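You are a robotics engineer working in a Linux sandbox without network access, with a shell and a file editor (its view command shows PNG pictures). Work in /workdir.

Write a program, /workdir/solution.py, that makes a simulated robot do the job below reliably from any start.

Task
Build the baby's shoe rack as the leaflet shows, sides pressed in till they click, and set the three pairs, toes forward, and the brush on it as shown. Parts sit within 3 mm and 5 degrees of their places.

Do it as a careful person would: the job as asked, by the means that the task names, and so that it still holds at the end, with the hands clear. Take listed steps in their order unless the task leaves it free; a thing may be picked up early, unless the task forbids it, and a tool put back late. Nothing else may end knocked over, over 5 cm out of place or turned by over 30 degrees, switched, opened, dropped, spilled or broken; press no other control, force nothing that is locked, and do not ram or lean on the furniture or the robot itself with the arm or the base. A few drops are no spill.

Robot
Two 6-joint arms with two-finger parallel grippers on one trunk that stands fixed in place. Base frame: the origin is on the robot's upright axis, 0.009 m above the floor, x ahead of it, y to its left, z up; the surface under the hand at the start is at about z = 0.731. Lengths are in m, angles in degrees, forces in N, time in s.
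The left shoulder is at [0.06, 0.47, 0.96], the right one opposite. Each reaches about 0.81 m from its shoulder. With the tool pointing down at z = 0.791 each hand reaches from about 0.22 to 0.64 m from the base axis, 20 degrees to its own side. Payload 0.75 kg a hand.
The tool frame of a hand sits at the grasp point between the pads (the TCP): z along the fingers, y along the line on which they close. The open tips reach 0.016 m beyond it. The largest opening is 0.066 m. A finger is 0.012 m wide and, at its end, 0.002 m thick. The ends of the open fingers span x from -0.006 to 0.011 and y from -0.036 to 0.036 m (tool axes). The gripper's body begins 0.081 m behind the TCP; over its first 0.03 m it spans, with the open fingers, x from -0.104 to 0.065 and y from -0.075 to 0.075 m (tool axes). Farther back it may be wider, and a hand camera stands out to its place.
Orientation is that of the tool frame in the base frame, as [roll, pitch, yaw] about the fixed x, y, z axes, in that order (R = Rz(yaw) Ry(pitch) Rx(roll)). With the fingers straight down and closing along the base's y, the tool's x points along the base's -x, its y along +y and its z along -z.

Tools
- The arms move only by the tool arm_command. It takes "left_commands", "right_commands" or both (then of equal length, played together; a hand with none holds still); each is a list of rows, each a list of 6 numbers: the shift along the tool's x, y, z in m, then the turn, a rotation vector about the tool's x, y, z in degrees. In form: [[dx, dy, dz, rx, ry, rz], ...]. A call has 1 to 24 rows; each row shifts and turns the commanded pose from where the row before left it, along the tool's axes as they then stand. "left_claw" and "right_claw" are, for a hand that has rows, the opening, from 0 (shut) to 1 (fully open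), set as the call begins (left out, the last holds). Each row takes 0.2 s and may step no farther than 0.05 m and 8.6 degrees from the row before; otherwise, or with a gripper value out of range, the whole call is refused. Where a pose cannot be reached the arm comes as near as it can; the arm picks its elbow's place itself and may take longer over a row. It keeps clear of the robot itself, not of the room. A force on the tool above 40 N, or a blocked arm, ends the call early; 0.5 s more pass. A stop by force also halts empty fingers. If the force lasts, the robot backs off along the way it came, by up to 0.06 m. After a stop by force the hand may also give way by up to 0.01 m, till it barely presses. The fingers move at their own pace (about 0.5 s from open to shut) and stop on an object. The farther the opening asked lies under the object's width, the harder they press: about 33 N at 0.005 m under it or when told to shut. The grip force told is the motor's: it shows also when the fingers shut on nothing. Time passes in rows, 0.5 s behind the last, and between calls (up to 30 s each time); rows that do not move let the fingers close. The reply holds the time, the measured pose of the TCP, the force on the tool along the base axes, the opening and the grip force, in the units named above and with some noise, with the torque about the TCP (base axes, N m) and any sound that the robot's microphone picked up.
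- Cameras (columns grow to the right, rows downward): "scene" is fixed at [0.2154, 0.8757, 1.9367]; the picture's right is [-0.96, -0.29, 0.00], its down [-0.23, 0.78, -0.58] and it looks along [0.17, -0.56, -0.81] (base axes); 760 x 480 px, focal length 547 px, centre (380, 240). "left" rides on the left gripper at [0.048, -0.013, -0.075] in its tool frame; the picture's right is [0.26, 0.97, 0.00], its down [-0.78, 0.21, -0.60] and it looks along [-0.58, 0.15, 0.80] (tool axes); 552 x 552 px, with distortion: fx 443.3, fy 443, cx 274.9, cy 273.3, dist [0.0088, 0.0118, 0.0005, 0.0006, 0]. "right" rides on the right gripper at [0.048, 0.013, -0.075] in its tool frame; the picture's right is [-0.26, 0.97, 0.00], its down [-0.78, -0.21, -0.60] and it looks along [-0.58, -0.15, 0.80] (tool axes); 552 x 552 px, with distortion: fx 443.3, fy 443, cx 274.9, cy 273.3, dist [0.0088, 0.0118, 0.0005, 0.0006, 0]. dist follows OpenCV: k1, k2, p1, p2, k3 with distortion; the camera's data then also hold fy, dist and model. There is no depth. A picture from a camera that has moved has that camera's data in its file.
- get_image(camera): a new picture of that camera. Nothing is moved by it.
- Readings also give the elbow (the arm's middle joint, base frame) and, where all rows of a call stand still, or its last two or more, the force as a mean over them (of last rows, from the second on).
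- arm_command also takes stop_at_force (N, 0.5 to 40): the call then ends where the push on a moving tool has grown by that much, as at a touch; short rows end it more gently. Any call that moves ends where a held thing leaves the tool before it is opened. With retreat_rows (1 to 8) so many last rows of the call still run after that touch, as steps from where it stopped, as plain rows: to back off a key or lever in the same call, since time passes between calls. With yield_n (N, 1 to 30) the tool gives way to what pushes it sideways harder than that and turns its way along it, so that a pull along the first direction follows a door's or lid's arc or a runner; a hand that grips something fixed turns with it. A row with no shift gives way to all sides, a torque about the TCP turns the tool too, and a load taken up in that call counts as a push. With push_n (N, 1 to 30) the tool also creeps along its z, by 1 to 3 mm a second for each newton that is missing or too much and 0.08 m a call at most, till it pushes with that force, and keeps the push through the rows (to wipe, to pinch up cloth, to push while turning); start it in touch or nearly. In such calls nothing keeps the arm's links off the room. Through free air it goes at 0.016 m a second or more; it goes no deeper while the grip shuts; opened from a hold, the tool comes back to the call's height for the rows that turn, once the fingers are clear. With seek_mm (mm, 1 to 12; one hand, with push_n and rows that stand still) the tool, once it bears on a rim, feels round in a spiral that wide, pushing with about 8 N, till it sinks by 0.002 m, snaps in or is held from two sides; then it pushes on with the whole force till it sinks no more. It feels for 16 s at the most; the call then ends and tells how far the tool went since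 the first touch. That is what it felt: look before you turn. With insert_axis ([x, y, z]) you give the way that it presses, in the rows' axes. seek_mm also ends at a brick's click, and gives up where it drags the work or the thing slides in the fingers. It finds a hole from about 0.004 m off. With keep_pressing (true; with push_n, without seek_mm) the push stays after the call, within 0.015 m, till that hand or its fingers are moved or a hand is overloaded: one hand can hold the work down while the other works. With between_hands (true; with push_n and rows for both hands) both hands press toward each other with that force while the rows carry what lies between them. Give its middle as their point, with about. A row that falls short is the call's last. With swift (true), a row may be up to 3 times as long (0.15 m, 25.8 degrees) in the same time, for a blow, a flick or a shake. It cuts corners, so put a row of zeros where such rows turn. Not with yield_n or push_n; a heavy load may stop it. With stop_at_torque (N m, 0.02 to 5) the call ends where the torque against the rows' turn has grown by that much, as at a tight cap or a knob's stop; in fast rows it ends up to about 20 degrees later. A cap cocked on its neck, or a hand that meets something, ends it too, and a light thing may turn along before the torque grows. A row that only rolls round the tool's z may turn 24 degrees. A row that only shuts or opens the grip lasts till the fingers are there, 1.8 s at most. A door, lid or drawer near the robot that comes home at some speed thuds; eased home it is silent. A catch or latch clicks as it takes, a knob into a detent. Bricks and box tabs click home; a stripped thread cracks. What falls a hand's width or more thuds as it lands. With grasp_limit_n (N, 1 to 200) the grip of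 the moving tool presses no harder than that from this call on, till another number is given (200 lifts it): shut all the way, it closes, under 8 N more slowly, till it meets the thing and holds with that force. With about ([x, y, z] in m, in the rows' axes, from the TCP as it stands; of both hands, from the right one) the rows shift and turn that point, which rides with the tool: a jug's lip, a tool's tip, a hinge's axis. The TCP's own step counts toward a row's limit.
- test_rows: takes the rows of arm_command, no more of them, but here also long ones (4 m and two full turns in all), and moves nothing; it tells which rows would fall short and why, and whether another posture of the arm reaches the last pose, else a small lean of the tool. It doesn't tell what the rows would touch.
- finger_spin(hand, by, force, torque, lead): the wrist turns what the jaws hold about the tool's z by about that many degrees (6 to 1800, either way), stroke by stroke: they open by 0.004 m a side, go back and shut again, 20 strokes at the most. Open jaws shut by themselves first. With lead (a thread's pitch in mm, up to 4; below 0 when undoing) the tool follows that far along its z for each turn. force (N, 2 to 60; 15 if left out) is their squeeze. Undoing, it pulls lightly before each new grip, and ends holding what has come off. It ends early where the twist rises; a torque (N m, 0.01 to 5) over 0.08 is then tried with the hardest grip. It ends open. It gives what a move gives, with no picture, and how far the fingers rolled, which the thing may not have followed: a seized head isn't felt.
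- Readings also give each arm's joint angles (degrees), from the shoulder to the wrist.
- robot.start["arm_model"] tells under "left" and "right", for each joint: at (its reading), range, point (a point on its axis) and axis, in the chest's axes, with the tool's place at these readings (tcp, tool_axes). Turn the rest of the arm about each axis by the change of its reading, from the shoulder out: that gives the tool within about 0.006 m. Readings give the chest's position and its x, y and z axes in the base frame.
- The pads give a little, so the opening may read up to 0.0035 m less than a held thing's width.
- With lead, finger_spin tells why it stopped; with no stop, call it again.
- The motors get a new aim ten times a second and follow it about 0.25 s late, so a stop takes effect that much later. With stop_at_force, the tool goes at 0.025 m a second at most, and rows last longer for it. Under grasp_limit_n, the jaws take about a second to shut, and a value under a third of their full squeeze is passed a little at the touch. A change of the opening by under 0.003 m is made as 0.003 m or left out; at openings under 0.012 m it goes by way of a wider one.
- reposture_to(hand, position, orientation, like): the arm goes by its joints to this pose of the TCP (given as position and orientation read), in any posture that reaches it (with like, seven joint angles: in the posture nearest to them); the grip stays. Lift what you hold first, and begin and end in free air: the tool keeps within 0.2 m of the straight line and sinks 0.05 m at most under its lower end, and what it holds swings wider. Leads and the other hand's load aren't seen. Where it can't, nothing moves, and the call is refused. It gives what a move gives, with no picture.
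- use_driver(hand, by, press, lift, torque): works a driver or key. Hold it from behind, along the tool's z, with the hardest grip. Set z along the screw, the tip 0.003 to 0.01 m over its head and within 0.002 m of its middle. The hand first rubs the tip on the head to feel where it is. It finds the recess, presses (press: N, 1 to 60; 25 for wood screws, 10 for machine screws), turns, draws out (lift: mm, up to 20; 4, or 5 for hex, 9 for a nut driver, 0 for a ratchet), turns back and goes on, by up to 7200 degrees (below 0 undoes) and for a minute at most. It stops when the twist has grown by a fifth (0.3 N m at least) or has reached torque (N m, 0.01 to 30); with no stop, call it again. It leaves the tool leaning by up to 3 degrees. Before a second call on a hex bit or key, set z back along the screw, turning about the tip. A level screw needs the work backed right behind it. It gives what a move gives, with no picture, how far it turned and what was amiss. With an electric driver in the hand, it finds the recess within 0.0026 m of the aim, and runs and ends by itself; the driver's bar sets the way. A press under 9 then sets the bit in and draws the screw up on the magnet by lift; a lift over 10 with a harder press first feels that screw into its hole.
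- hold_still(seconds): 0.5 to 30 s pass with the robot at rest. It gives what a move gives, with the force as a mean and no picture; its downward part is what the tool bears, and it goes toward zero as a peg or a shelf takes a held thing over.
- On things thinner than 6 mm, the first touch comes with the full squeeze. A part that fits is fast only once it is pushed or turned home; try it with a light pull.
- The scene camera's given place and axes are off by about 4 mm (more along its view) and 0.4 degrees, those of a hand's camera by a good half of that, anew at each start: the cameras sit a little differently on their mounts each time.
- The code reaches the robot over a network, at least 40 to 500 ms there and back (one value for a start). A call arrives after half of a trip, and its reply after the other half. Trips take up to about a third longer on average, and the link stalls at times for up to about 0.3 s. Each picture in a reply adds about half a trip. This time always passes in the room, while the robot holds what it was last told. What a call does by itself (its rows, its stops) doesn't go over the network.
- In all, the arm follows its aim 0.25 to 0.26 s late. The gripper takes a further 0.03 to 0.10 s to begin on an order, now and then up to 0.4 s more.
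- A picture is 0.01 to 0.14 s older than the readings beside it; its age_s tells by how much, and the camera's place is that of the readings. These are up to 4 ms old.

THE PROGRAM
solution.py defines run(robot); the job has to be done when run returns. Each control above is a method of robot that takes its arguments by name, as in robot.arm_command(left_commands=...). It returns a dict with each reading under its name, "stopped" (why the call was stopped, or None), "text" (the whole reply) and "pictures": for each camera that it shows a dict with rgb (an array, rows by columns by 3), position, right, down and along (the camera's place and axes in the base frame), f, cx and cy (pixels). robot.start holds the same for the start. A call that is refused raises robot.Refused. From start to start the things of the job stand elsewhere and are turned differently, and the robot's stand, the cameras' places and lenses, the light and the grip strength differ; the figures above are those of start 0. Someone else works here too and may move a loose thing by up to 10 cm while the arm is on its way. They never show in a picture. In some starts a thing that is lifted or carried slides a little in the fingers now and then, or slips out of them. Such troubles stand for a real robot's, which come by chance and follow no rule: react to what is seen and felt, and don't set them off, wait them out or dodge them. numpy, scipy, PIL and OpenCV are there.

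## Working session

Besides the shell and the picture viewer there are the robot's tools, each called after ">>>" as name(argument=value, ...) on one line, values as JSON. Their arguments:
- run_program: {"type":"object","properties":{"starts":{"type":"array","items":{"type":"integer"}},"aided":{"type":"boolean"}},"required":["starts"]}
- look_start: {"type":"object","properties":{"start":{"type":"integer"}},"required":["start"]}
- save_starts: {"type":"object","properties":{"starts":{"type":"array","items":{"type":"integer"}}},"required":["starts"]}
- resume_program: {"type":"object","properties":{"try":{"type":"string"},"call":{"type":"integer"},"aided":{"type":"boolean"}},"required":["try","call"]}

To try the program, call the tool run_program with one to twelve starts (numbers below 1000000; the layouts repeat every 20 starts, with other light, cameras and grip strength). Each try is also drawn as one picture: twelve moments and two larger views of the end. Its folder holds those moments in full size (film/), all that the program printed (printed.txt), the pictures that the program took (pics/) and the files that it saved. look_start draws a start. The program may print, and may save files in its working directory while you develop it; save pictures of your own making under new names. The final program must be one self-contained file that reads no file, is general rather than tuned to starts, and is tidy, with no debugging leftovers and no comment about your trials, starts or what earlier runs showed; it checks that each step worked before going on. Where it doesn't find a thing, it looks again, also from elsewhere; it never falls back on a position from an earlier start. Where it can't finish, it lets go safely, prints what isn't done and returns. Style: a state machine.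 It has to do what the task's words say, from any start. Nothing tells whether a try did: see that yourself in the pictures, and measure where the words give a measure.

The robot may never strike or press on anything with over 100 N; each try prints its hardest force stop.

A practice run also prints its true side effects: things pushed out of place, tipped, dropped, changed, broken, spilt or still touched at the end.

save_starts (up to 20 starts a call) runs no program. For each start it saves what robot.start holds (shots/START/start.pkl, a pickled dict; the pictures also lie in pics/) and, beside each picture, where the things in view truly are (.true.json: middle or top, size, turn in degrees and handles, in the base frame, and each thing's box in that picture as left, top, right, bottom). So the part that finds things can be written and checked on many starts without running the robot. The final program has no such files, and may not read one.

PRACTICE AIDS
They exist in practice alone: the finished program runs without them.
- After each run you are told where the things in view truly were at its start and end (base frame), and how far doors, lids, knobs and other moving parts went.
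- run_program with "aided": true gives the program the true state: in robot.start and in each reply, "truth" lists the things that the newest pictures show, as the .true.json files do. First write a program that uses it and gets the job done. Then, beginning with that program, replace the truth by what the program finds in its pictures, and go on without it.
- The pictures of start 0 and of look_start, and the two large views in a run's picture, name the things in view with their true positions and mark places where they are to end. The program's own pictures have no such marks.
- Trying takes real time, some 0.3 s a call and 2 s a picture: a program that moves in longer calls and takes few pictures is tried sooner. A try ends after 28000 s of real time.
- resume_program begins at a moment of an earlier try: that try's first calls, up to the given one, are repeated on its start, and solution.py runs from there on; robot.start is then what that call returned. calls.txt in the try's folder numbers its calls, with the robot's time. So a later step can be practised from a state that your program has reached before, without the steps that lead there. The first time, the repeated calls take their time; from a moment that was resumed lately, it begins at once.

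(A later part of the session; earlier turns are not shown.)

```bash
cd /workdir; cat dev/harness.py dev/lib.py dev/mk.sh dev/v.py
```

```text
# ---- development harness
import pickle, time, traceback, os, re
np.set_printoptions(suppress=True, linewidth=200, precision=2)
def fmt(x): return np.r_[x[:3], np.degrees(x[3:])].round(2)
class Recorder:
    def __init__(s, robot):
        s.robot, s.start, s.Refused, s.log, s.base, s.t = robot, robot.start, robot.Refused, [], 0, 0
    def __getattr__(s, name):
        def call(**k):
            r = getattr(s.robot, name)(**k); s.t = r.get('t', s.t)
            s.log.append((name, k, {**r, 'pictures': {c: {a: b for a, b in p.items() if a != 'rgb'} for c, p in r['pictures'].items()}}))
            extra = {a: b for a, b in r.items() if not a.startswith(('left_', 'right_', 'chest', 'left joints', 'right joints')) and a not in ('t', 'text', 'pictures', 'truth', 'stops so far') and b}
            if extra: note('EXTRA', extra)
            return r
        return call
REC = [None]
def note(*a):
    r = REC[0]
    if r: open('notes.txt', 'a').write(f'[{r.base + len(r.log)}] ' + re.sub(' +', ' ', ' '.join(f'{x:.2f}' if isinstance(x, float) else str(x).replace('\n', '') for x in a)) + '\n')
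    else: print(*a)
def wrap(cls, name, after):
    f = getattr(cls, name)
    def g(*a, **k):
        r = f(*a, **k); after(r, *a, **k); return r
    setattr(cls, name, g)
def _obs(view, room, camera, *a, **k):
    im = np.uint8(view.rgb[:, :, ::-1] * (0.75 + 0.25 * view.clear[..., None])).copy(); s = ''
    for p, f in view.fits.items():
        if f:
            if f.count > 5: s += f' {p.shape.name[:2]}{room.parts.index(p)}{"" if f.good else "!"}:{f.share:.2f}/{f.count:.0f}/{f.surprise:.1f}'
            for q, h in zip(f.edges.pixel, f.hit): cv2.circle(im, (int(q[0] + .5), int(q[1] + .5)), 1, (255, 0, 0) if h else (0, 0, 255), -1)
    note('  view', camera.name[0], s)
    if REC[0]: cv2.imwrite(f'v{REC[0].base + len(REC[0].log):04d}.jpg', im, [1, 88])
wrap(Room, 'observe', _obs)
View.__getstate__ = lambda s: {**s.__dict__, 'rgb': np.uint8(s.rgb), 'chances': None, 'fits': {}} if PICKLING else s.__dict__
PICKLING = False
class Pick(pickle.Pickler):
    def persistent_id(s, o):
        if isinstance(o, Recorder): return 'robot'
        if isinstance(o, Slot): return [f'STEPS[{i}][{j}]' for i, s in enumerate(STEPS) for j, q in enumerate(s) if q is o][0]
        if isinstance(o, ShoeShape): return f'SHOES[{o.paint},{o.curve}]'
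        if isinstance(o, BoxShape): return ([k for k, v in globals().items() if v is o] + ['PLINTH'])[0]
        if isinstance(o, type) and globals().get(o.__name__) is o and o.__name__ != 'Rotation': return o.__name__
def save_job(job, name):
    global PICKLING
    PICKLING = True
    with open(name, 'wb') as f: Pick(f).dump(job)
    PICKLING = False
def load_job(name, robot):
    class U(pickle.Unpickler):
        def persistent_load(s, k): return robot if k == 'robot' else eval(k)
    return U(open(name, 'rb')).load()
def gdesc(g):
    t = g.tool; return f'lean{np.degrees(np.arctan2(t[2, 0], -t[2, 2])):.0f} roll{np.degrees(np.arcsin(t[2, 1])):.0f} at{apply(t, FINGERTIP).round()}'
def fake_table(R):
    P = R.plinth.pose if R.plinth.pose[0, 1] > 0 else R.plinth.pose @ turn(2, np.pi); p = apply(inverse(P), np.dstack([MAP, 0 * MAP[..., 0]]))
    R.table = np.float32(np.maximum(0, np.min([p[..., 1] + 165, 500 - p[..., 1], 620 - np.abs(p[..., 0])], 0)))
def upgrade(job):
    R = job.room
    for k, v in dict(moves=0, troubles=0, searches=0, reviewed=[]).items(): job.__dict__.setdefault(k, v)
    for k, v in dict(pieces=R.parts[3:], clicked=False).items(): R.__dict__.setdefault(k, v)
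    for p in R.parts:
        for k, v in dict(redos=0, misses=0, face=0, setbacks=0, moves=0, failed_grasps=[], home=p.pose[:3, 3]).items(): p.__dict__.setdefault(k, v)
    for a in R.arms:
        for k, v in dict(synced=True, grasp=None).items(): a.__dict__.setdefault(k, v)
        if not hasattr(a, 'glimpse'): a.glimpse = Frame(R.belief, None, np.eye(4), np.zeros(6)); a.commanded = links(a.aim)[6]; a.bias = np.zeros(6); a.lessons = 0
    job.troubles = 0; job.comeback = 'choose'
    if not hasattr(R, 'table'): fake_table(R)
    R.rack = PLINTH
    if len(R.built()) > 1: R.fill(R.built()[1].slot, R.built()[1])
_home = Arm.home_in
def _h(arm, *a, **k):
    n = len(REC[0].log); m = _home(arm, *a, **k); note('  home', len(REC[0].log) - n, float(norm(m * [1, 1, .4]).max()), 'q2', round(np.degrees(arm.tool.q[2]))); return m
Arm.home_in = _h
import glob,pickle,time,sys
for f in sorted(glob.glob('/workdir/src/*.py'))+['/workdir/dev/harness.py']: exec(compile(open(f).read(),f,'exec'))
np.set_printoptions(suppress=True,linewidth=170,precision=3)
def fmt(x): return np.r_[x[:3],np.degrees(x[3:])].round(2)
def campose(p):
    M=shift(*np.array(p['position'])*1000);M[:3,:3]=Rotation.from_matrix(np.array([p['right'],p['down'],p['along']]).T).as_matrix();return M
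def toolpose(r,h):
    M=shift(*np.array(r[h+'_position'])*1000);M[:3,:3]=Rotation.from_euler('xyz',r[h+'_orientation'],degrees=True).as_matrix();return M
def drawfit(im,f,sc=1):
    for p,h in zip(f.edges.pixel,f.hit): cv2.circle(im,(int((p[0]+.5)*sc),int((p[1]+.5)*sc)),1,(255,0,0) if h else (0,0,255),-1)
def tile(ims,cols,out='/tmp/a.png',sc=1):
    H=max(i.shape[0] for i in ims);W=max(i.shape[1] for i in ims)
    ims=[np.pad(i,((0,H-i.shape[0]),(0,W-i.shape[1]),(0,0))) for i in ims]
    while len(ims)%cols: ims.append(np.zeros_like(ims[0]))
    cv2.imwrite(out,cv2.resize(np.vstack([np.hstack(ims[i:i+cols]) for i in range(0,len(ims),cols)]),None,fx=sc,fy=sc,interpolation=cv2.INTER_AREA))
class Replay:
    class Refused(Exception): pass
    def __init__(s,run):
        import json
        s.d=f'/workdir/runs/{run}';s.L=pickle.load(open(s.d+'/log.pkl','rb'));s.i=0;fs=sorted(glob.glob(s.d+'/pics/*.png'),key=lambda f:int(f.split('/')[-1].split('_')[0]))[3:];s.f={}
        for i,(n,k,r) in enumerate(s.L):
            if r['pictures']: s.f[i]=fs.pop(0)
        s.start=pickle.load(open(s.d+'/start.pkl' if os.path.exists(s.d+'/start.pkl') else f'/workdir/shots/{run.split("start")[1]}/start.pkl','rb'))
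    def __getattr__(s,name):
        def call(**k):
            n,kk,r=s.L[s.i];assert n==name,(s.i,n,name)
            r={**r,'pictures':{c:{**p,'rgb':cv2.imread(s.f[s.i])[:,:,::-1]} for c,p in r['pictures'].items()}}
            s.i+=1;return r
        return call
import json
def truth(n):
    T={}
    for c in ['scene','left','right']:
        for t in json.load(open(f'/workdir/shots/{n%20}/pics/000_{c}.true.json'))['things']: T[(t['name'],tuple(t['centre']))]=t
    return list(T.values())
def mosaic(R,views,z=0,cell=2.5,parts=True):
    P=np.stack(np.broadcast_arrays(np.arange(1050,100,-cell)[:,None],np.arange(800,-750,-cell)[None],float(z)),-1);tot=0;W=1e-12
    for v in views:
        p=apply(inverse(v.pose),P);px=v.pixels(p);w=(sample(v.clear,px,cv2.INTER_NEAREST)*(p[...,2]>50)*(300*v.pose[2,3]/np.square(p).sum(2))**6)[...,None];tot=tot+w*sample(v.rgb,px);W=W+w
    im=np.uint8(tot/W)[:,:,::-1].copy();f=lambda q:np.int32(np.c_[(800-q[:,1])/cell,(1050-q[:,0])/cell])
    for p in R.parts:
        if p.known and parts: cv2.polylines(im,[cv2.convexHull(f(apply(p.pose,corners(p.shape.bounds))))],True,(255,0,255))
    for x in range(200,1001,100):
        for y in range(-700,801,100): cv2.circle(im,tuple(f(apply(R.base.pose,[[x,y,0]]))[0].tolist()),1,(0,255,255) if y else (0,0,255),-1)
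    return im
#!/bin/bash
# mk.sh MOVES [RESUME] [runner]
cd /workdir; (cat src/*.py dev/harness.py; echo "MOVES=${1:-99}; RESUME='$2'"; cat dev/${3:-run_dev}.py) > solution.py; python3 -c "import solution"; date
import sys,glob,cv2,numpy as np
# v.py RUN scale n n n ...
d=glob.glob(f'/workdir/runs/{sys.argv[1]}*')[0] if not glob.glob(f'/workdir/runs/{sys.argv[1]}') else f'/workdir/runs/{sys.argv[1]}';sc=float(sys.argv[2]);F={int(f[-8:-4]):f for f in glob.glob(d+'/v*.jpg')};ims=[]
for n in map(int,sys.argv[3:]):
    k=min(F,key=lambda k:abs(k-n));im=cv2.imread(F[k]);im=cv2.resize(im,(552,552*im.shape[0]//im.shape[1]));im=np.pad(im,((0,552-im.shape[0]),(0,0),(0,0)));cv2.putText(im,str(k),(5,25),0,.9,(0,0,255),2);ims.append(im)
c=min(len(ims),3 if len(ims)!=4 else 2) if len(ims)<7 else 4
while len(ims)%c: ims.append(ims[0]*0)
cv2.imwrite('/tmp/a.png',cv2.resize(np.vstack([np.hstack(ims[i:i+c]) for i in range(0,len(ims),c)]),None,fx=sc,fy=sc,interpolation=cv2.INTER_AREA))
```

```bash
cd /workdir/runs/045_start301; cat ../../dev/run_dev.py; python3 - <<E
import glob,cv2,numpy as np
fs=sorted(glob.glob('pics/*.png'),key=lambda f:int(f.split('/')[1].split('_')[0]))
print(len(fs),fs[-1])
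fs=fs[-80:]
ims=[]
for f in fs:
    im=cv2.resize(cv2.imread(f),(170,170),interpolation=cv2.INTER_AREA);cv2.putText(im,f[5:-4],(3,14),0,.45,(0,0,255),1);ims.append(im)
cv2.imwrite('/tmp/a.png',np.vstack([np.hstack(ims[i:i+10]) for i in range(0,80,10)]))
E
cat /workdir/src/70_motion.py | sed -n 120,231p
```

```text
def run(robot):
    rec = REC[0] = Recorder(robot)
    try:
        if RESUME:
            job, state = load_job('/workdir/runs/' + RESUME, rec), "choose"
            rec.base = int(RESUME[-8:-4]); upgrade(job)
        else: job, state = Job(rec), "start"
        n = 0
        while state:
            if state == "choose":
                save_job(job, f'job{rec.base + len(rec.log):04d}.pkl'); n += 1
                if n > MOVES: break
            last = state
            try: state = getattr(job, state)()
            except Trouble as t:
                note('TROUBLE', state, t); state = job.after_trouble(state)
                if job.troubles >= 22: state = None
            if last == 'choose' and state in ('approach', 'carry', 'hand_over'):
                m = job.move; g = m.take.grasp
                note('==', m.kind, f't={rec.t:.0f} cpu={time.process_time():.0f}', m.part.shape.name, job.room.parts.index(m.part), m.take.arm.hand, gdesc(g), 'cost', m.cost, 'from', m.part.pose[:3, 3].round(), 'SLOT' if m.slot else 'to', (m.goal if m.slot else m.leave.pose)[:3, 3].round())
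            elif state in ('survey', 'search', 'give_back', 'seat', 'review', 'unload'): note('==', state, f't={rec.t:.0f}')
        print('placed', sum(bool(p.slot) for p in job.room.pieces), 'moves', sum(p.moves for p in job.room.pieces), 'troubles', job.troubles)
        save_job(job, 'end.pkl'); rec.get_image(camera='scene')
    except Exception: print(traceback.format_exc()[-200:]); note(traceback.format_exc()[-900:])
    finally:
        pickle.dump(rec.log, open('log.pkl', 'wb'))
383 pics/1207_left.png
            postures.append(q)
            if len(postures) == 2 * count:
                break
    now, view = arm.tool.q, copy.copy(arm.camera.view)
    try:
        for q in itertools.islice((q for q in postures if leeway(q) > 30), count):
            arm.tool.q = q
            view.follow_camera()
            arm.room.hide_robot(view)
            yield q, view
    finally:
        arm.tool.q = now


def foresee(room, view, parts):
    """The belief as it would be after these parts were found in a view."""
    belief = copy.deepcopy(room.belief)
    for part in parts:
        pose, jacobian = part.relative(view.camera.frame)
        if view.shows(apply(pose, corners(part.shape.bounds))):
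            edges = expected_edges(view, part.shape, pose, room.bodies(view, [part]))
            if plainness(edges).sum() > 18:
                information = edges.motion.T * plainness(edges) @ edges.motion / (0.4 + 0.01 * len(edges.pixel))
                belief.fuse(jacobian, softening(information, part.shape) @ information, np.zeros(6))
    return belief


def look_from_best(options):
    """Takes a picture from the best of (score, arm, posture) that can be got to, if any."""
    for _, arm, q in sorted(options, key=lambda option: 0.05 * norm(option[2] - option[1].target) - option[0]):
        path = route(arm, q)
        if path:
            arm.follow(path, OPEN)
            return arm.room.observe(arm.camera)
    return None


def calibrate(arm):
    """Looks at the plinth from many sides, which tells the errors of the arm and its camera."""
    room, views = arm.room, []
    for _ in range(14):
        reach = 0 if len(views) < 2 else 70
        targets = apply(room.plinth.pose, corners([-reach, -reach, 16, reach, reach, 16]))
        options = []
        for q, view in vantages(arm, targets, (340, 430) if len(views) < 2 else (270, 380), 25, 50):
            if arm.tool.pose[2, 3] > 170:
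                pose, jacobian = room.plinth.relative(arm.camera.frame)
                seen = plainness(expected_edges(view, PLINTH, pose, [])).sum()
                news = np.linalg.slogdet(jacobian @ room.belief.cov @ jacobian.T + np.diag(np.square(2 * FINE)))
                options.append((min(seen, 100) / 8 + (news[1] if views else 0), arm, q))
        view = look_from_best(options)
        if view and view.fits[room.plinth] and view.fits[room.plinth].good:
            views.append(view)
        if len(views) == 7:
            return views
    raise Trouble(f"the {arm.hand} camera doesn't find the plinth")


def sweep(room, views, wanted, most, level=15):
    """Adds views until the wanted cells of the map have been seen well enough."""
    plane = np.dstack([MAP, np.full(MAP.shape[:2], level)])[::5, ::5]
    lack = np.maximum(0.5 * wanted[::5, ::5] - sum(room.sight(view, plane) for view in views), 0)
    for _ in range(most):
        if not (lack > 0.2).any():
            break
        options = [(np.minimum(room.sight(view, plane), lack).sum() / 20, arm, q) for arm in room.arms if not arm.held
                   for q, view in vantages(arm, plane[lack > 0.2], (290, 420), 25, 50)
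                   if arm.tool.pose[2, 3] > 170 and arm.tool.pose[0, 3] < 640]
        view = look_from_best([option for option in options if option[0] > 0.25])
        if not view:
            break
        views.append(view)
        lack = np.maximum(lack - room.sight(view, plane), 0)
    return views


def look_round(room, points):
    """Takes close views of some points, each from as new a side as can be."""
    views, middle, size = [], points.mean(0), norm(np.ptp(points, axis=0))

    def worth(view):
        sighted = apply(inverse(view.pose), points)
        pixels, side = view.pixels(sighted), unit(view.pose[:3, 3] - middle)
        bare = cast(view.rays(pixels), room.bodies(view))[0] > sighted[:, 2] - 5
        return 3 * (bare * sample(view.clear, pixels, cv2.INTER_NEAREST)).mean() \
            + min([1] + [norm(side - unit(earlier.pose[:3, 3] - middle)) for earlier in views])

    for _ in range(3):
        view = look_from_best([(worth(view), arm, q) for arm in room.arms if not arm.held
                               for q, view in vantages(arm, [middle], (170 + size / 4, 260 + size / 3), 40, 30)])
        views += [view] if view else []
    return views


def inspect(room, part, tolerance, reference=None, arms=None, most=4):
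    """Looks at a part until its pose is known well enough; False if it isn't seen where it should be."""
    size = norm(np.ptp(corners(part.shape.bounds), axis=0))
    targets = apply(part.pose, (skin(part.shape) + 2 * middle_of(part.shape)) / 3)
    seen = misses = 0
    for _ in range(most):
        jacobian, options = part.relative(reference)[1], []
        for arm in arms or [arm for arm in room.arms if not arm.held]:
            for q, view in vantages(arm, targets, (130 + size / 5, 260 + size / 3), 40, 20):
                belief = foresee(room, view, {part: 0, room.plinth: 0})
                options.append((-np.log(max(scatter(part.shape, jacobian @ belief.cov @ jacobian.T), 0.7 * tolerance)),
                                arm, q))
        view = look_from_best(options)
        fit = view and view.fits[part]
        seen, misses = seen + bool(fit and fit.good), misses + bool(fit and fit.absent)
        if misses > seen + 1 or seen > misses and part.scatter(reference) < tolerance:
            break
    return seen > misses
```

View /tmp/a.png

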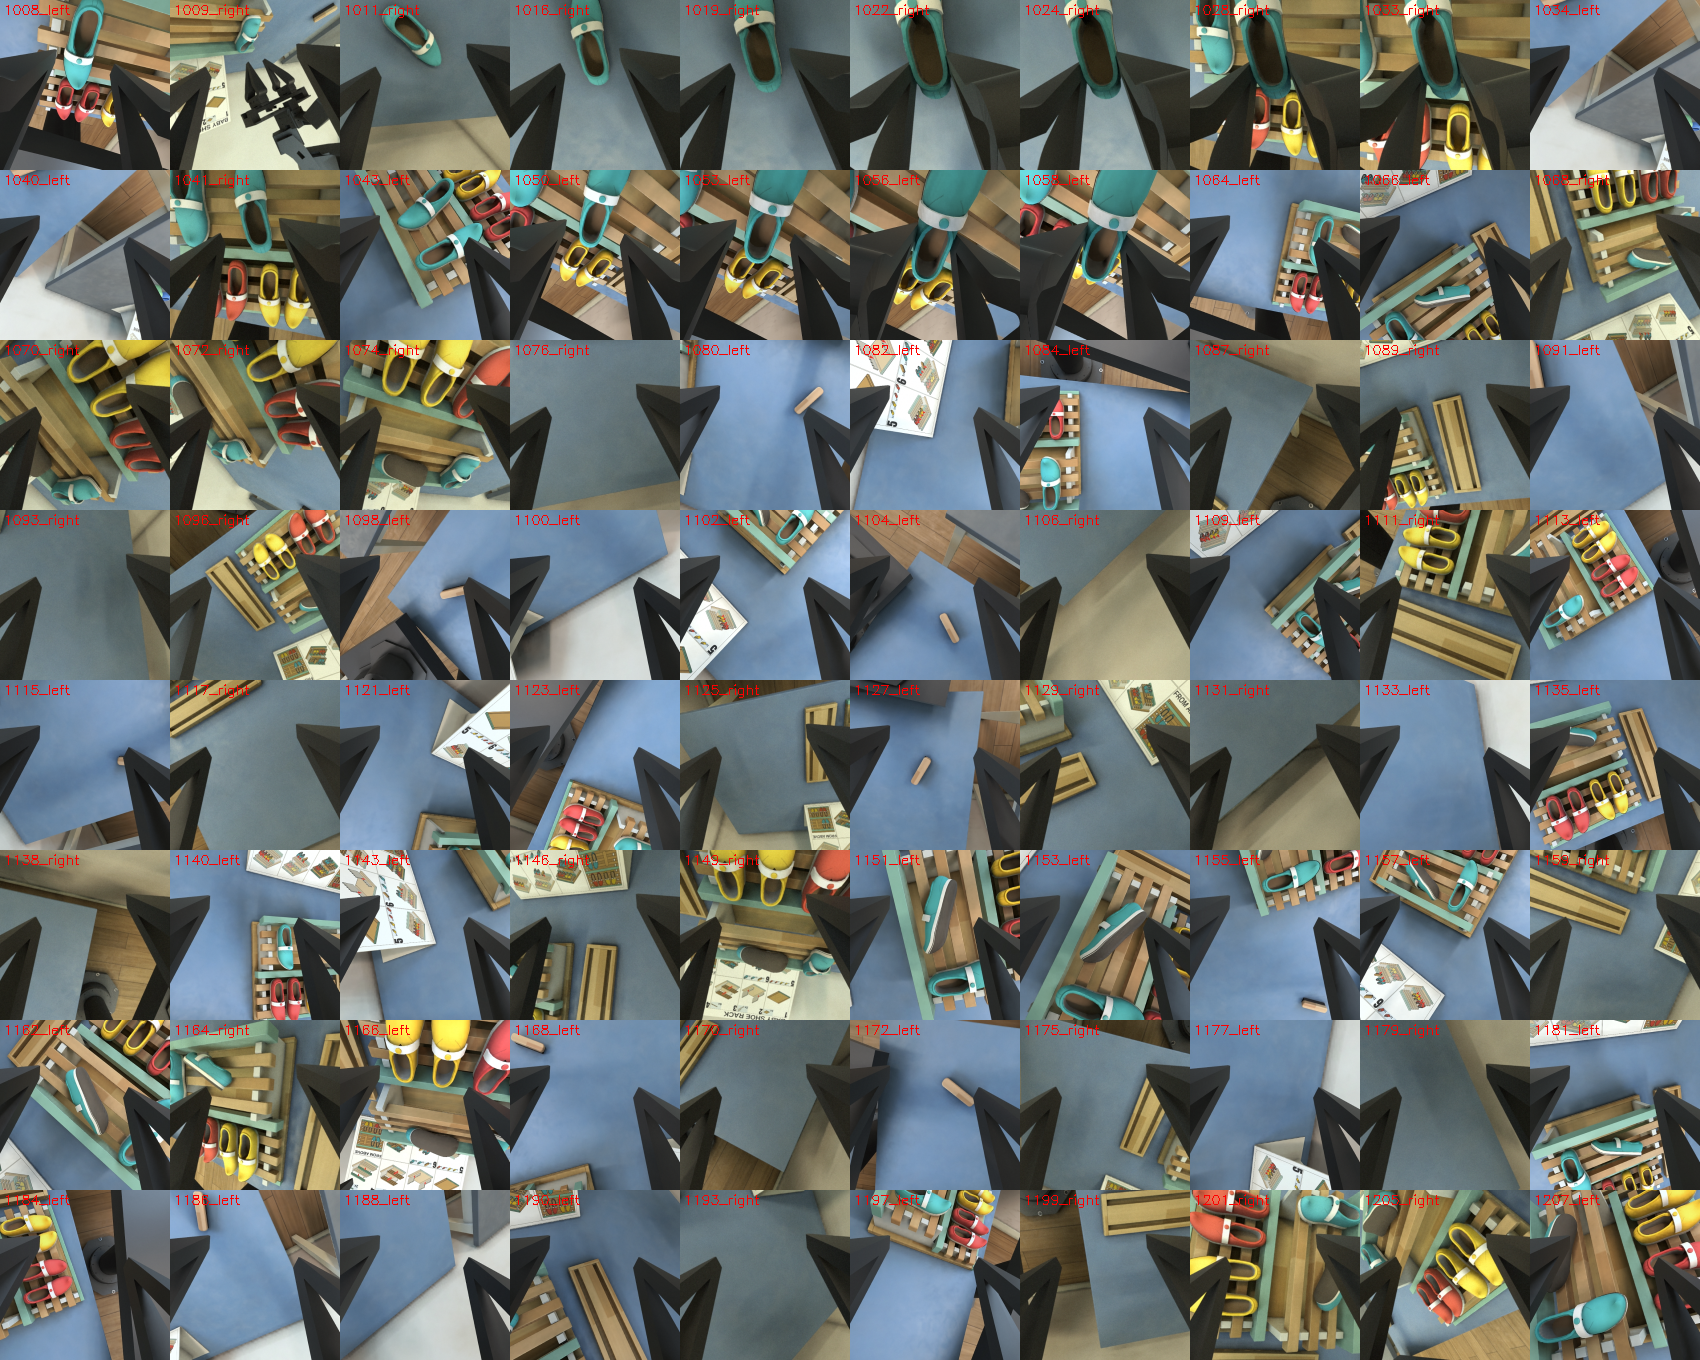

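```bash
cd /workdir; dev/mk.sh 150
```

```text
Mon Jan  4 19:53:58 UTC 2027
```

>>> run_program(starts=[301,312], aided=true)

```text
start 301: the program ran to its end; ended at 2219 s after 1366 calls; force stops 0; side effects: none; picture: runs/046_start301/film.png
truly, at the start (base frame, m): rack plinth middle [0.428, 0.081, 0.751], turned -74.0 degrees; rack slat middle [0.234, 0.356, 0.751], turned -79.0 degrees; rack slat middle [0.283, 0.356, 0.751], turned -82.0 degrees; rack slat middle [0.375, 0.381, 0.751], turned -81.0 degrees; heel rail middle [0.331, 0.366, 0.759], turned -74.0 degrees; rack slat middle [0.414, 0.376, 0.751], turned -78.0 degrees; rack slat middle [0.455, 0.372, 0.751], turned -82.0 degrees; rack slat middle [0.601, 0.41, 0.751], turned 99.0 degrees; heel rail middle [0.507, 0.379, 0.759], turned -75.0 degrees; pram shoe middle [0.676, -0.115, 0.757], turned 172.0 degrees; pram shoe middle [0.465, -0.376, 0.757], turned 108.0 degrees; pram shoe middle [0.387, -0.215, 0.757], turned 93.0 degrees; pram shoe middle [0.451, -0.284, 0.757], turned 90.0 degrees; pram shoe middle [0.582, -0.221, 0.757], turned -138.0 degrees; pram shoe middle [0.635, -0.368, 0.757], turned -96.0 degrees; small shoe brush middle [0.633, 0.155, 0.756], turned 97.0 degrees
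truly, at the end (base frame, m): rack plinth middle [0.428, 0.082, 0.751], turned -74.0 degrees; rack slat middle [0.383, 0.069, 0.78], turned 106.0 degrees; rack slat middle [0.509, 0.104, 0.835], turned 106.0 degrees; rack slat middle [0.478, 0.095, 0.835], turned -74.0 degrees; heel rail middle [0.415, 0.078, 0.788], turned -74.0 degrees; rack slat middle [0.447, 0.087, 0.835], turned -74.0 degrees; rack slat middle [0.322, 0.052, 0.78], turned 106.0 degrees; rack slat middle [0.353, 0.06, 0.78], turned -74.0 degrees; heel rail middle [0.539, 0.113, 0.843], turned -74.0 degrees; pram shoe middle [0.335, 0.13, 0.802], turned 105.0 degrees; pram shoe middle [0.346, 0.087, 0.802], turned 104.0 degrees; pram shoe middle [0.361, 0.035, 0.802], turned 106.0 degrees; pram shoe middle [0.373, -0.009, 0.802], turned 106.0 degrees; pram shoe middle [0.459, 0.164, 0.857], turned 104.0 degrees; pram shoe middle [0.472, 0.123, 0.857], turned 105.0 degrees; small shoe brush middle [0.492, 0.047, 0.856], turned 106.0 degrees
The rack is built and filled.
placed 17 moves 27 troubles 1

start 312: the program ran to its end; ended at 1966 s after 1182 calls; force stops 0; side effects: none; picture: runs/046_start312/film.png
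truly, at the start (base frame, m): rack plinth middle [0.367, 0.017, 0.746], turned -90.0 degrees; rack slat middle [0.212, 0.291, 0.746], turned -87.0 degrees; rack slat middle [0.27, 0.308, 0.746], turned -95.0 degrees; rack slat middle [0.368, 0.315, 0.746], turned -91.0 degrees; heel rail middle [0.326, 0.333, 0.754], turned -87.0 degrees; rack slat middle [0.412, 0.332, 0.746], turned -88.0 degrees; rack slat middle [0.474, 0.333, 0.746], turned -81.0 degrees; rack slat middle [0.576, 0.113, 0.746], turned 96.0 degrees; heel rail middle [0.623, 0.403, 0.754], turned 56.0 degrees; pram shoe middle [0.527, -0.311, 0.751], turned 106.0 degrees; pram shoe middle [0.673, -0.286, 0.751], turned 61.0 degrees; pram shoe middle [0.303, -0.275, 0.751], turned 106.0 degrees; pram shoe middle [0.273, -0.4, 0.751], turned 135.0 degrees; pram shoe middle [0.451, -0.492, 0.751], turned -9.0 degrees; pram shoe middle [0.416, -0.296, 0.751], turned 14.0 degrees; small shoe brush middle [0.61, -0.178, 0.751], turned -147.0 degrees
truly, at the end (base frame, m): rack plinth middle [0.367, 0.017, 0.746], turned -90.0 degrees; rack slat middle [0.322, 0.017, 0.775], turned 90.0 degrees; rack slat middle [0.388, 0.016, 0.83], turned -90.0 degrees; rack slat middle [0.451, 0.016, 0.83], turned -90.0 degrees; heel rail middle [0.354, 0.017, 0.783], turned 90.0 degrees; rack slat middle [0.419, 0.016, 0.83], turned -90.0 degrees; rack slat middle [0.257, 0.017, 0.775], turned 90.0 degrees; rack slat middle [0.289, 0.018, 0.775], turned 90.0 degrees; heel rail middle [0.484, 0.016, 0.838], turned -90.0 degrees; pram shoe middle [0.292, 0.088, 0.796], turned 88.0 degrees; pram shoe middle [0.29, 0.045, 0.796], turned 90.0 degrees; pram shoe middle [0.29, -0.011, 0.796], turned 89.0 degrees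; pram shoe middle [0.292, -0.055, 0.796], turned 91.0 degrees; pram shoe middle [0.42, 0.088, 0.851], turned 88.0 degrees; pram shoe middle [0.421, 0.043, 0.851], turned 90.0 degrees; small shoe brush middle [0.418, -0.033, 0.851], turned -90.0 degrees
The rack is built and filled.
placed 17 moves 25 troubles 1
```

```bash
cd /workdir; cat src/50_arm.py; cat runs/045_start301/pics/1064_left.json | head -c 900; grep -n "class ShoeShape" -A75 src/20_shapes.py
```

```text
# -------------------------------------------------------------------- arms

JOINT_OFFSET = np.array([1.5, 0.6, 0.6, 3.5, 2.2, 3.5]) * DEG
JOINT_SLACK = np.array([0.02, 0.02, 0.02, 0.05, 0.05, 0.05]) * DEG
FRICTION = np.array([0.25, 0.66, 0.42, 0.14, 0.12, 0.28]) * DEG
SAG = np.array([0.0, 0.147, 0.172, 0.8, 0.6, 4.0]) * DEG
COMPLIANCE = np.array([1.3, 0.26, 0.27, 1.2, 1.0, 4.0]) * DEG
RUN_UP, MOST_BIAS = 0.55 * DEG, spread(7, 7, 7, 1, 1, 1)
OPEN, SOFT_GRIP = 66.0, 15

# Spheres (x, y, z, radius) round the gripper's body and its cameras, in the tool frame.
GRIPPER = np.array([*[(x, y, -93, 16) for x in (-17, 17) for y in (-63, -40, -15, 15, 40, 63)], (0, 0, -125, 42),
                    (0, 0, -165, 36), (0, 0, -200, 40), (50, -10, -84, 17), (50, 10, -84, 17),
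                    (-78, 0, -112, 33), (-45, 0, -125, 22)], float)
FINGER_SKIN = np.vstack([np.linspace(FINGER_HULL[i], FINGER_HULL[i + 4], 11 if i < 4 else 3, endpoint=False)
                         for i in range(12)])


class Trouble(Exception):
    """A step did not work out."""


class Tool(Frame):
    """Where a hand truly is, given its joint readings and the estimated errors of its arm."""

    def __init__(self, belief, base, hand):
        self.belief = belief
        self.shoulder = Frame(belief, base, shift(*SHOULDER[hand]), spread(3, 3, 2, 0.3, 0.3, 0.1))
        self.offset, self.slack = belief.add(JOINT_OFFSET), belief.add(JOINT_SLACK)
        self.q = np.zeros(6)

    @property
    def error(self):
        return self.belief.x[self.offset] + self.belief.x[self.slack]

    def frames(self, q):
        return self.shoulder.pose @ links(q + self.error)

    @property
    def pose(self):
        return self.frames(self.q)[6]

    def jacobian(self):
        frames = links(self.q + self.error)
        out = adjoint(inverse(frames[6])) @ self.shoulder.jacobian()
        out[:, self.offset] = out[:, self.slack] = np.kron(np.eye(2), frames[6, :3, :3].T) @ joint_jacobian(frames)
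        return out

    def solver(self, leeway=0.0):
        """A function that gives the joint readings for a true pose, or None if out of range."""
        to_shoulder, error = inverse(self.shoulder.pose), self.error
        low, high = JOINT_LOW - 4 * leeway, JOINT_HIGH + leeway

        def solve(pose):
            q = solve_joints(to_shoulder @ pose)
            return q - error if q is not None and ((low < q - error) & (q - error < high)).all() else None
        return solve


def read_pose(reply, hand):
    pose = shift(*1000 * np.array(reply[hand + "_position"]))
    pose[:3, :3] = Rotation.from_euler("xyz", reply[hand + "_orientation"], degrees=True).as_matrix()
    return pose


def picture_pose(picture):
    pose = shift(*1000 * np.array(picture["position"]))
    pose[:3, :3] = Rotation.from_matrix(np.transpose([picture[k] for k in ("right", "down", "along")])).as_matrix()
    return pose


class Arm:
    """Drives one arm by its joints, making up for their sag and friction."""

    def __init__(self, room, hand):
        self.room, self.hand = room, hand
        self.sign = 1 if hand == "left" else -1
        self.tool = Tool(room.belief, room.base, hand)
        self.fingers = Frame(room.belief, self.tool, np.eye(4), spread(0.15, 0.15, 0.2, 0.3, 0.3, 0.3))
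        start = room.robot.start
        self.mount = inverse(read_pose(start, hand)) @ picture_pose(start["pictures"][hand])
        frame = Frame(room.belief, self.tool, self.mount, spread(2.5, 2.5, 3, 0.3, 0.3, 0.3))
        self.camera = Record(name=hand, frame=frame, palette=Palette(), arm=self, shots=0)
        self.camera.view = View(start["pictures"][hand], self.camera)
        self.rest = np.array([13 + 27 * self.sign, -30, 135, 0, 60, 0]) * DEG
        self.held = self.grasp = None
        # The held part as the hand's own camera sees it, which errs in the same way throughout a hold.
        self.glimpse = Frame(room.belief, None, np.eye(4), np.zeros(6))
        self.way = np.zeros(6)
        self.read(start)
        self.restart(self.tool.q, False)

    def restart(self, q, synced):
        """Takes the robot to aim at `q`; `synced` tells whether that is known exactly."""
        self.target, self.aim, self.commanded, self.synced = q, q, links(q)[6], synced
        self.bias, self.lessons = np.zeros(6), 0

    def read(self, reply):
        self.note_pose(read_pose(reply, self.hand))
        self.gap = 1000 * reply[self.hand + "_finger_gap"]
        self.force = np.array(reply.get(self.hand + "_mean force", reply[self.hand + "_contact_force"]))

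    def note_pose(self, pose):
        q = solve_joints(shift(*-SHOULDER[self.hand]) @ pose)
        if q is not None:
            self.tool.q = q

    def reposture(self, q):
        """Goes to joint angles by the robot's own planner, which leaves the aim exactly known."""
        pose = shift(*SHOULDER[self.hand]) @ links(q)[6]
        like = np.insert(q * [-self.sign, 1, 1, -self.sign, 1, -self.sign], 2, 0) / DEG
        self.room.call("reposture_to", hand=self.hand, position=(pose[:3, 3] / 1000).tolist(), like=like.tolist(),
                       orientation=Rotation.from_matrix(pose[:3, :3]).as_euler("xyz", degrees=True).tolist())
        self.restart(q, True)

    def rows_to(self, aim):
        """As few rows as take the commanded pose to an aim along a straight line of the joints."""
        for count in itertools.count(1):
            poses = [self.commanded]
            for q in np.linspace(self.aim, aim, count + 1)[1:]:
                pose = links(q)[6]
                poses.append(shift(*pose[:3, 3]) @ from_twist(self.bias) @ shift(*-pose[:3, 3]) @ pose)
            steps = np.array([to_twist(inverse(a) @ b) for a, b in zip(poses, poses[1:])])
            if norm(steps[:, :3]).max() < 46 and norm(steps[:, 3:]).max() < 8.2 * DEG:
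                self.aim, self.commanded = aim, poses[-1]
                return (steps / spread(1000, 1000, 1000, 1, 1, 1)).tolist()

    def send(self, aims, gap, **options):
        rows = [row for aim in aims for row in self.rows_to(aim)]
        if gap is not None:
            options[self.hand + "_claw"] = float(np.clip(gap / OPEN, 0, 1))
        for first in range(0, len(rows), 24):
            reply = self.room.call("arm_command", **{self.hand + "_commands": rows[first:first + 24]}, **options)
            if reply["stopped"] or "out of reach" in reply["text"]:
                self.restart(self.tool.q, False)
                raise Trouble(f"the {self.hand} arm was stopped: {reply['stopped'] or 'out of reach'}")

    def follow(self, path, gap=None, push=0.0, pause=1):
        """Takes the joint readings along a path; `push` is a downward force, one or one a point."""
        aims = []
        for q, force in zip(path, np.broadcast_to(push, len(path))):
            frames = links(q + self.tool.error)
            strain = -COMPLIANCE * joint_jacobian(frames)[2] * force / 1000
            self.way = np.clip(self.way + (q - self.target + strain) / (0.08 * DEG), -1, 1)
            load = MASS[self.held.shape.name] if self.held else 0.0
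            aims.append(q + FRICTION * self.way - SAG * gravity_torque(frames, load) + strain)
            self.target = q
        self.send(aims + aims[-1:] * pause, gap)

    def grip(self, gap, pause=3):
        soft = self.held and self.held.shape.name == "shoe"
        self.send([self.aim] * pause, gap, grasp_limit_n=SOFT_GRIP if soft else 200)

    def holds(self):
        return 0.67 * self.grasp.outcomes[0].width - 1.2 < self.gap < 1.33 * self.grasp.width + 2

    def joints(self, pose):
        q = self.tool.solver(1.5 * DEG)(pose)
        if q is None:
            raise Trouble(f"the {self.hand} arm can't reach")
        return q

    def line(self, goal, step):
        """Joint readings along the straight line from the last target to a pose."""
        start = self.tool.frames(self.target)[6]
        twist = to_twist(inverse(start) @ goal)
        count = int(max(norm(twist[:3]), 150 * norm(twist[3:])) / step) + 1
        return [self.joints(start @ from_twist(twist * share)) for share in np.arange(1, count + 1) / count]

    def glide(self, goal, step=9.0, **options):
        self.follow(self.line(goal, step), **options)

    def learn(self):
        """In free air: puts a share of what the tool fell short by into the later aims."""
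        self.lessons += 1
        short = joint_jacobian(links(self.tool.q)) @ (self.target - self.tool.q)
        self.bias = np.clip(self.bias + short / (min(self.lessons, 4) + 0.5), -MOST_BIAS, MOST_BIAS)

    def home_in(self, goal, points, tolerance, tries=5):
        """Comes down on a pose until the tool's `points` lie level with their places.

        Each joint makes a run-up from the same side every time, so its friction repeats.
        """
        q = self.joints(goal)
        back = self.joints(shift(z=10) @ goal) - q
        back = np.where(back < 0, -1, 1) * np.maximum(np.abs(back), RUN_UP)
        for attempt in range(tries):
            self.follow([q + share * back for share in (1, 1, 1, 0.65, 0.35, 0.12, 0)], pause=2)
            self.learn()
            miss = apply(self.tool.pose, points) - apply(goal, points)
            if norm(miss * [1, 1, 0.4]).max() < tolerance + 0.15 * attempt:
                break
        return miss

    def spheres(self, q):
        """Centres and radii of spheres round the gripper's body and the arm."""
        frames = self.tool.frames(q)
        shoulder, elbow, wrist = frames[1:4, :3, 3]
        limbs = np.vstack([np.linspace(wrist, elbow, 8)[1:], np.linspace(elbow, shoulder, 6)[1:-1]])
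        return np.vstack([apply(frames[6], GRIPPER[:, :3]), limbs]), np.r_[GRIPPER[:, 3], [36] * 6, [55] * 5]


MASS = {"side": 0.12, "slat": 0.04, "rail": 0.08, "shoe": 0.03, "brush": 0.03}
{"position": [0.413, 0.2836, 1.1178], "right": [0.4656, -0.8741, 0.1386], "down": [-0.8834, -0.4498, 0.1311], "along": [-0.0523, -0.1835, -0.9816], "f": 443.3, "cx": 274.9, "cy": 273.3, "fy": 443.0, "dist": [0.0088, 0.0118, 0.0005, 0.0006, 0], "model": "radial", "age_s": 0.034}71:class ShoeShape:
72-    """A shoe with its toe toward -y; the toe curves toward +x or -x as `curve` is 1 or -1."""
73-
74-    name, error = "shoe", ROUGH
75-
76-    def __init__(self, paint, curve, slimness=1.0):
77-        self.paint, self.curve, self.slimness = paint, curve, slimness
78-        self.solids = np.array([[-14, -8, 0, 14, 51, 27], [2.5 * curve - 17.5, -36, 0, 2.5 * curve + 17.5, -8, 19],
79-                                [5.5 * curve - 11, -51, 0, 5.5 * curve + 11, -36, 20]])
80-        uppers, soles = self.solids.copy(), self.solids.copy()
81-        uppers[:, 2] = soles[:, 5] = 8, 7, 11
82-        self.boxes = np.vstack([uppers, soles, [-15, -9, 8, 15, -1, 29]])
83-        self.paints = np.array([paint] * 3 + [WHITE] * 4)
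84-        self.bounds = np.array([2 * curve - 19, -52.5, 0, 2 * curve + 19, 52.5, 28])
85-        steps = np.arange(0, len(SHOE_SECTIONS) - 0.9, 1 / 3)
86-        sections = [np.interp(steps, range(len(column)), column) for column in SHOE_SECTIONS.T]
87-        self.grid = self.arches(*np.array(sections)[:, :, None], SHOE_STRAP[6])
88-        self.normal = unit(np.cross(np.gradient(self.grid, axis=0), np.gradient(self.grid, axis=1))) * curve
89-        self.strap = self.arches(SHOE_STRAP[:2, None], *SHOE_STRAP[2:6], SHOE_STRAP[7])
90-
91-    def arches(self, y, middle, half, low, high, roundness):
92-        angle = np.linspace(0, np.pi, 15)
93-        x = middle + half * np.sign(np.cos(angle)) * np.abs(np.cos(angle)) ** roundness
94-        z = low + (high - low) * np.abs(np.sin(angle)) ** roundness
95-        return np.stack(np.broadcast_arrays(x * self.curve * self.slimness, y, z), -1)
96-
97-    def outline(self, eye):
98-        """The rim of the coloured upper as the eye sees it, and the edges of the strap."""
99-        facing = (unit(eye - self.grid) * self.normal).sum(2)
100-        pieces = []
101-        for a, b in ((np.s_[:-1, :], np.s_[1:, :]), (np.s_[:, :-1], np.s_[:, 1:])):
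102-            flips = facing[a] * facing[b] < 0
103-            share = (facing[a][flips] / (facing[a][flips] - facing[b][flips]))[:, None]
104-            point, out = (v[a][flips] * (1 - share) + v[b][flips] * share for v in (self.grid, self.normal))
105-            pieces.append((point, np.cross(out, eye - point), out, self.paint))
106-        for side in (0, -1):
107-            seen, welt = facing[:, side] > 0, self.grid[:, side]
108-            pieces.append((welt[seen], np.gradient(welt, axis=0)[seen], self.normal[seen, side] - UP, self.paint))
109-        for arch, sign in zip(self.strap, (-1, 1)):
110-            along = unit(np.gradient(arch, axis=0))
111-            seen = (np.cross([0, self.curve, 0], along) * unit(eye - arch)).sum(1) > 0.45
112-            seen[[0, 7, -1]] = False
113-            pieces.append((arch[seen], along[seen], arch[seen] * 0 + [0, sign, 0], WHITE))
114-        point, along, out = (np.vstack([piece[i] for piece in pieces]) for i in range(3))
115-        paint = np.concatenate([np.full(len(piece[0]), piece[3]) for piece in pieces])
116-        return Record(point=point, probe=point, along=unit(along), out=out, paint=paint,
117-                      crease=np.zeros(len(point), bool))
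118-
119-
120-def bar_shape(name, height, paint):
121-    rounded = (1.5, 1.0, 1.0)
122-    return BoxShape(name, (-125, 125, -8, 8, 8, height, paint, rounded),
123-                    *[(x0, x1, -8, 8, 0, 8, paint, rounded)
124-                      for x0, x1 in ((-125, -110.5), (-99.5, 99.5), (110.5, 125))])
125-
126-
127-def side_boxes(x=0.0, z=0.0):
128-    ends = sorted([-130, 0, 0, 130] + [y + half for y in NOTCH_Y for half in (-8.5, 8.5)])
129-    low, high = z + np.array(STEP_HEIGHT) - 8
130-    teeth = [(y0, y1, (low, high)[y1 > 0], z + STEP_HEIGHT[y1 > 0], WHITE, (2.5, 0.3, 0.3))
131-             for y0, y1 in zip(ends[::2], ends[1::2])]
132-    plates = [(-130, 130, z, low, WHITE, SHARP), (0, 130, low, high, WHITE, SHARP)]
133-    return [(x - 5, x + 5, *box) for box in plates + teeth]
134-
135-
136-def grooved_board(half_width, groove, floor, front):
137-    lands = ((-half_width, -groove - 5.5), (5.5 - groove, groove - 5.5), (groove + 5.5, half_width))
138-    return [(-half_width, half_width, -130.7, 140, 0, floor, WOOD, SHARP),
139-            (-half_width, half_width, -140, -130.7, 0, 16, front, SHARP),
140-            (-half_width, half_width, 130.7, 140, floor, 16, WOOD, SHARP),
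141-            *[(x0, x1, -130.7, 130.7, floor, 16, WOOD, SHARP) for x0, x1 in lands]]
142-
143-
144-SHARP = (0.0, 0.0, 0.0)
145-PLINTH = BoxShape("plinth", *grooved_board(125, GROOVE_X, GROOVE_FLOOR, MINT))
146-HOLDER = BoxShape("holder", *grooved_board(40, HOLDER_X, HOLDER_FLOOR, WOOD))
```

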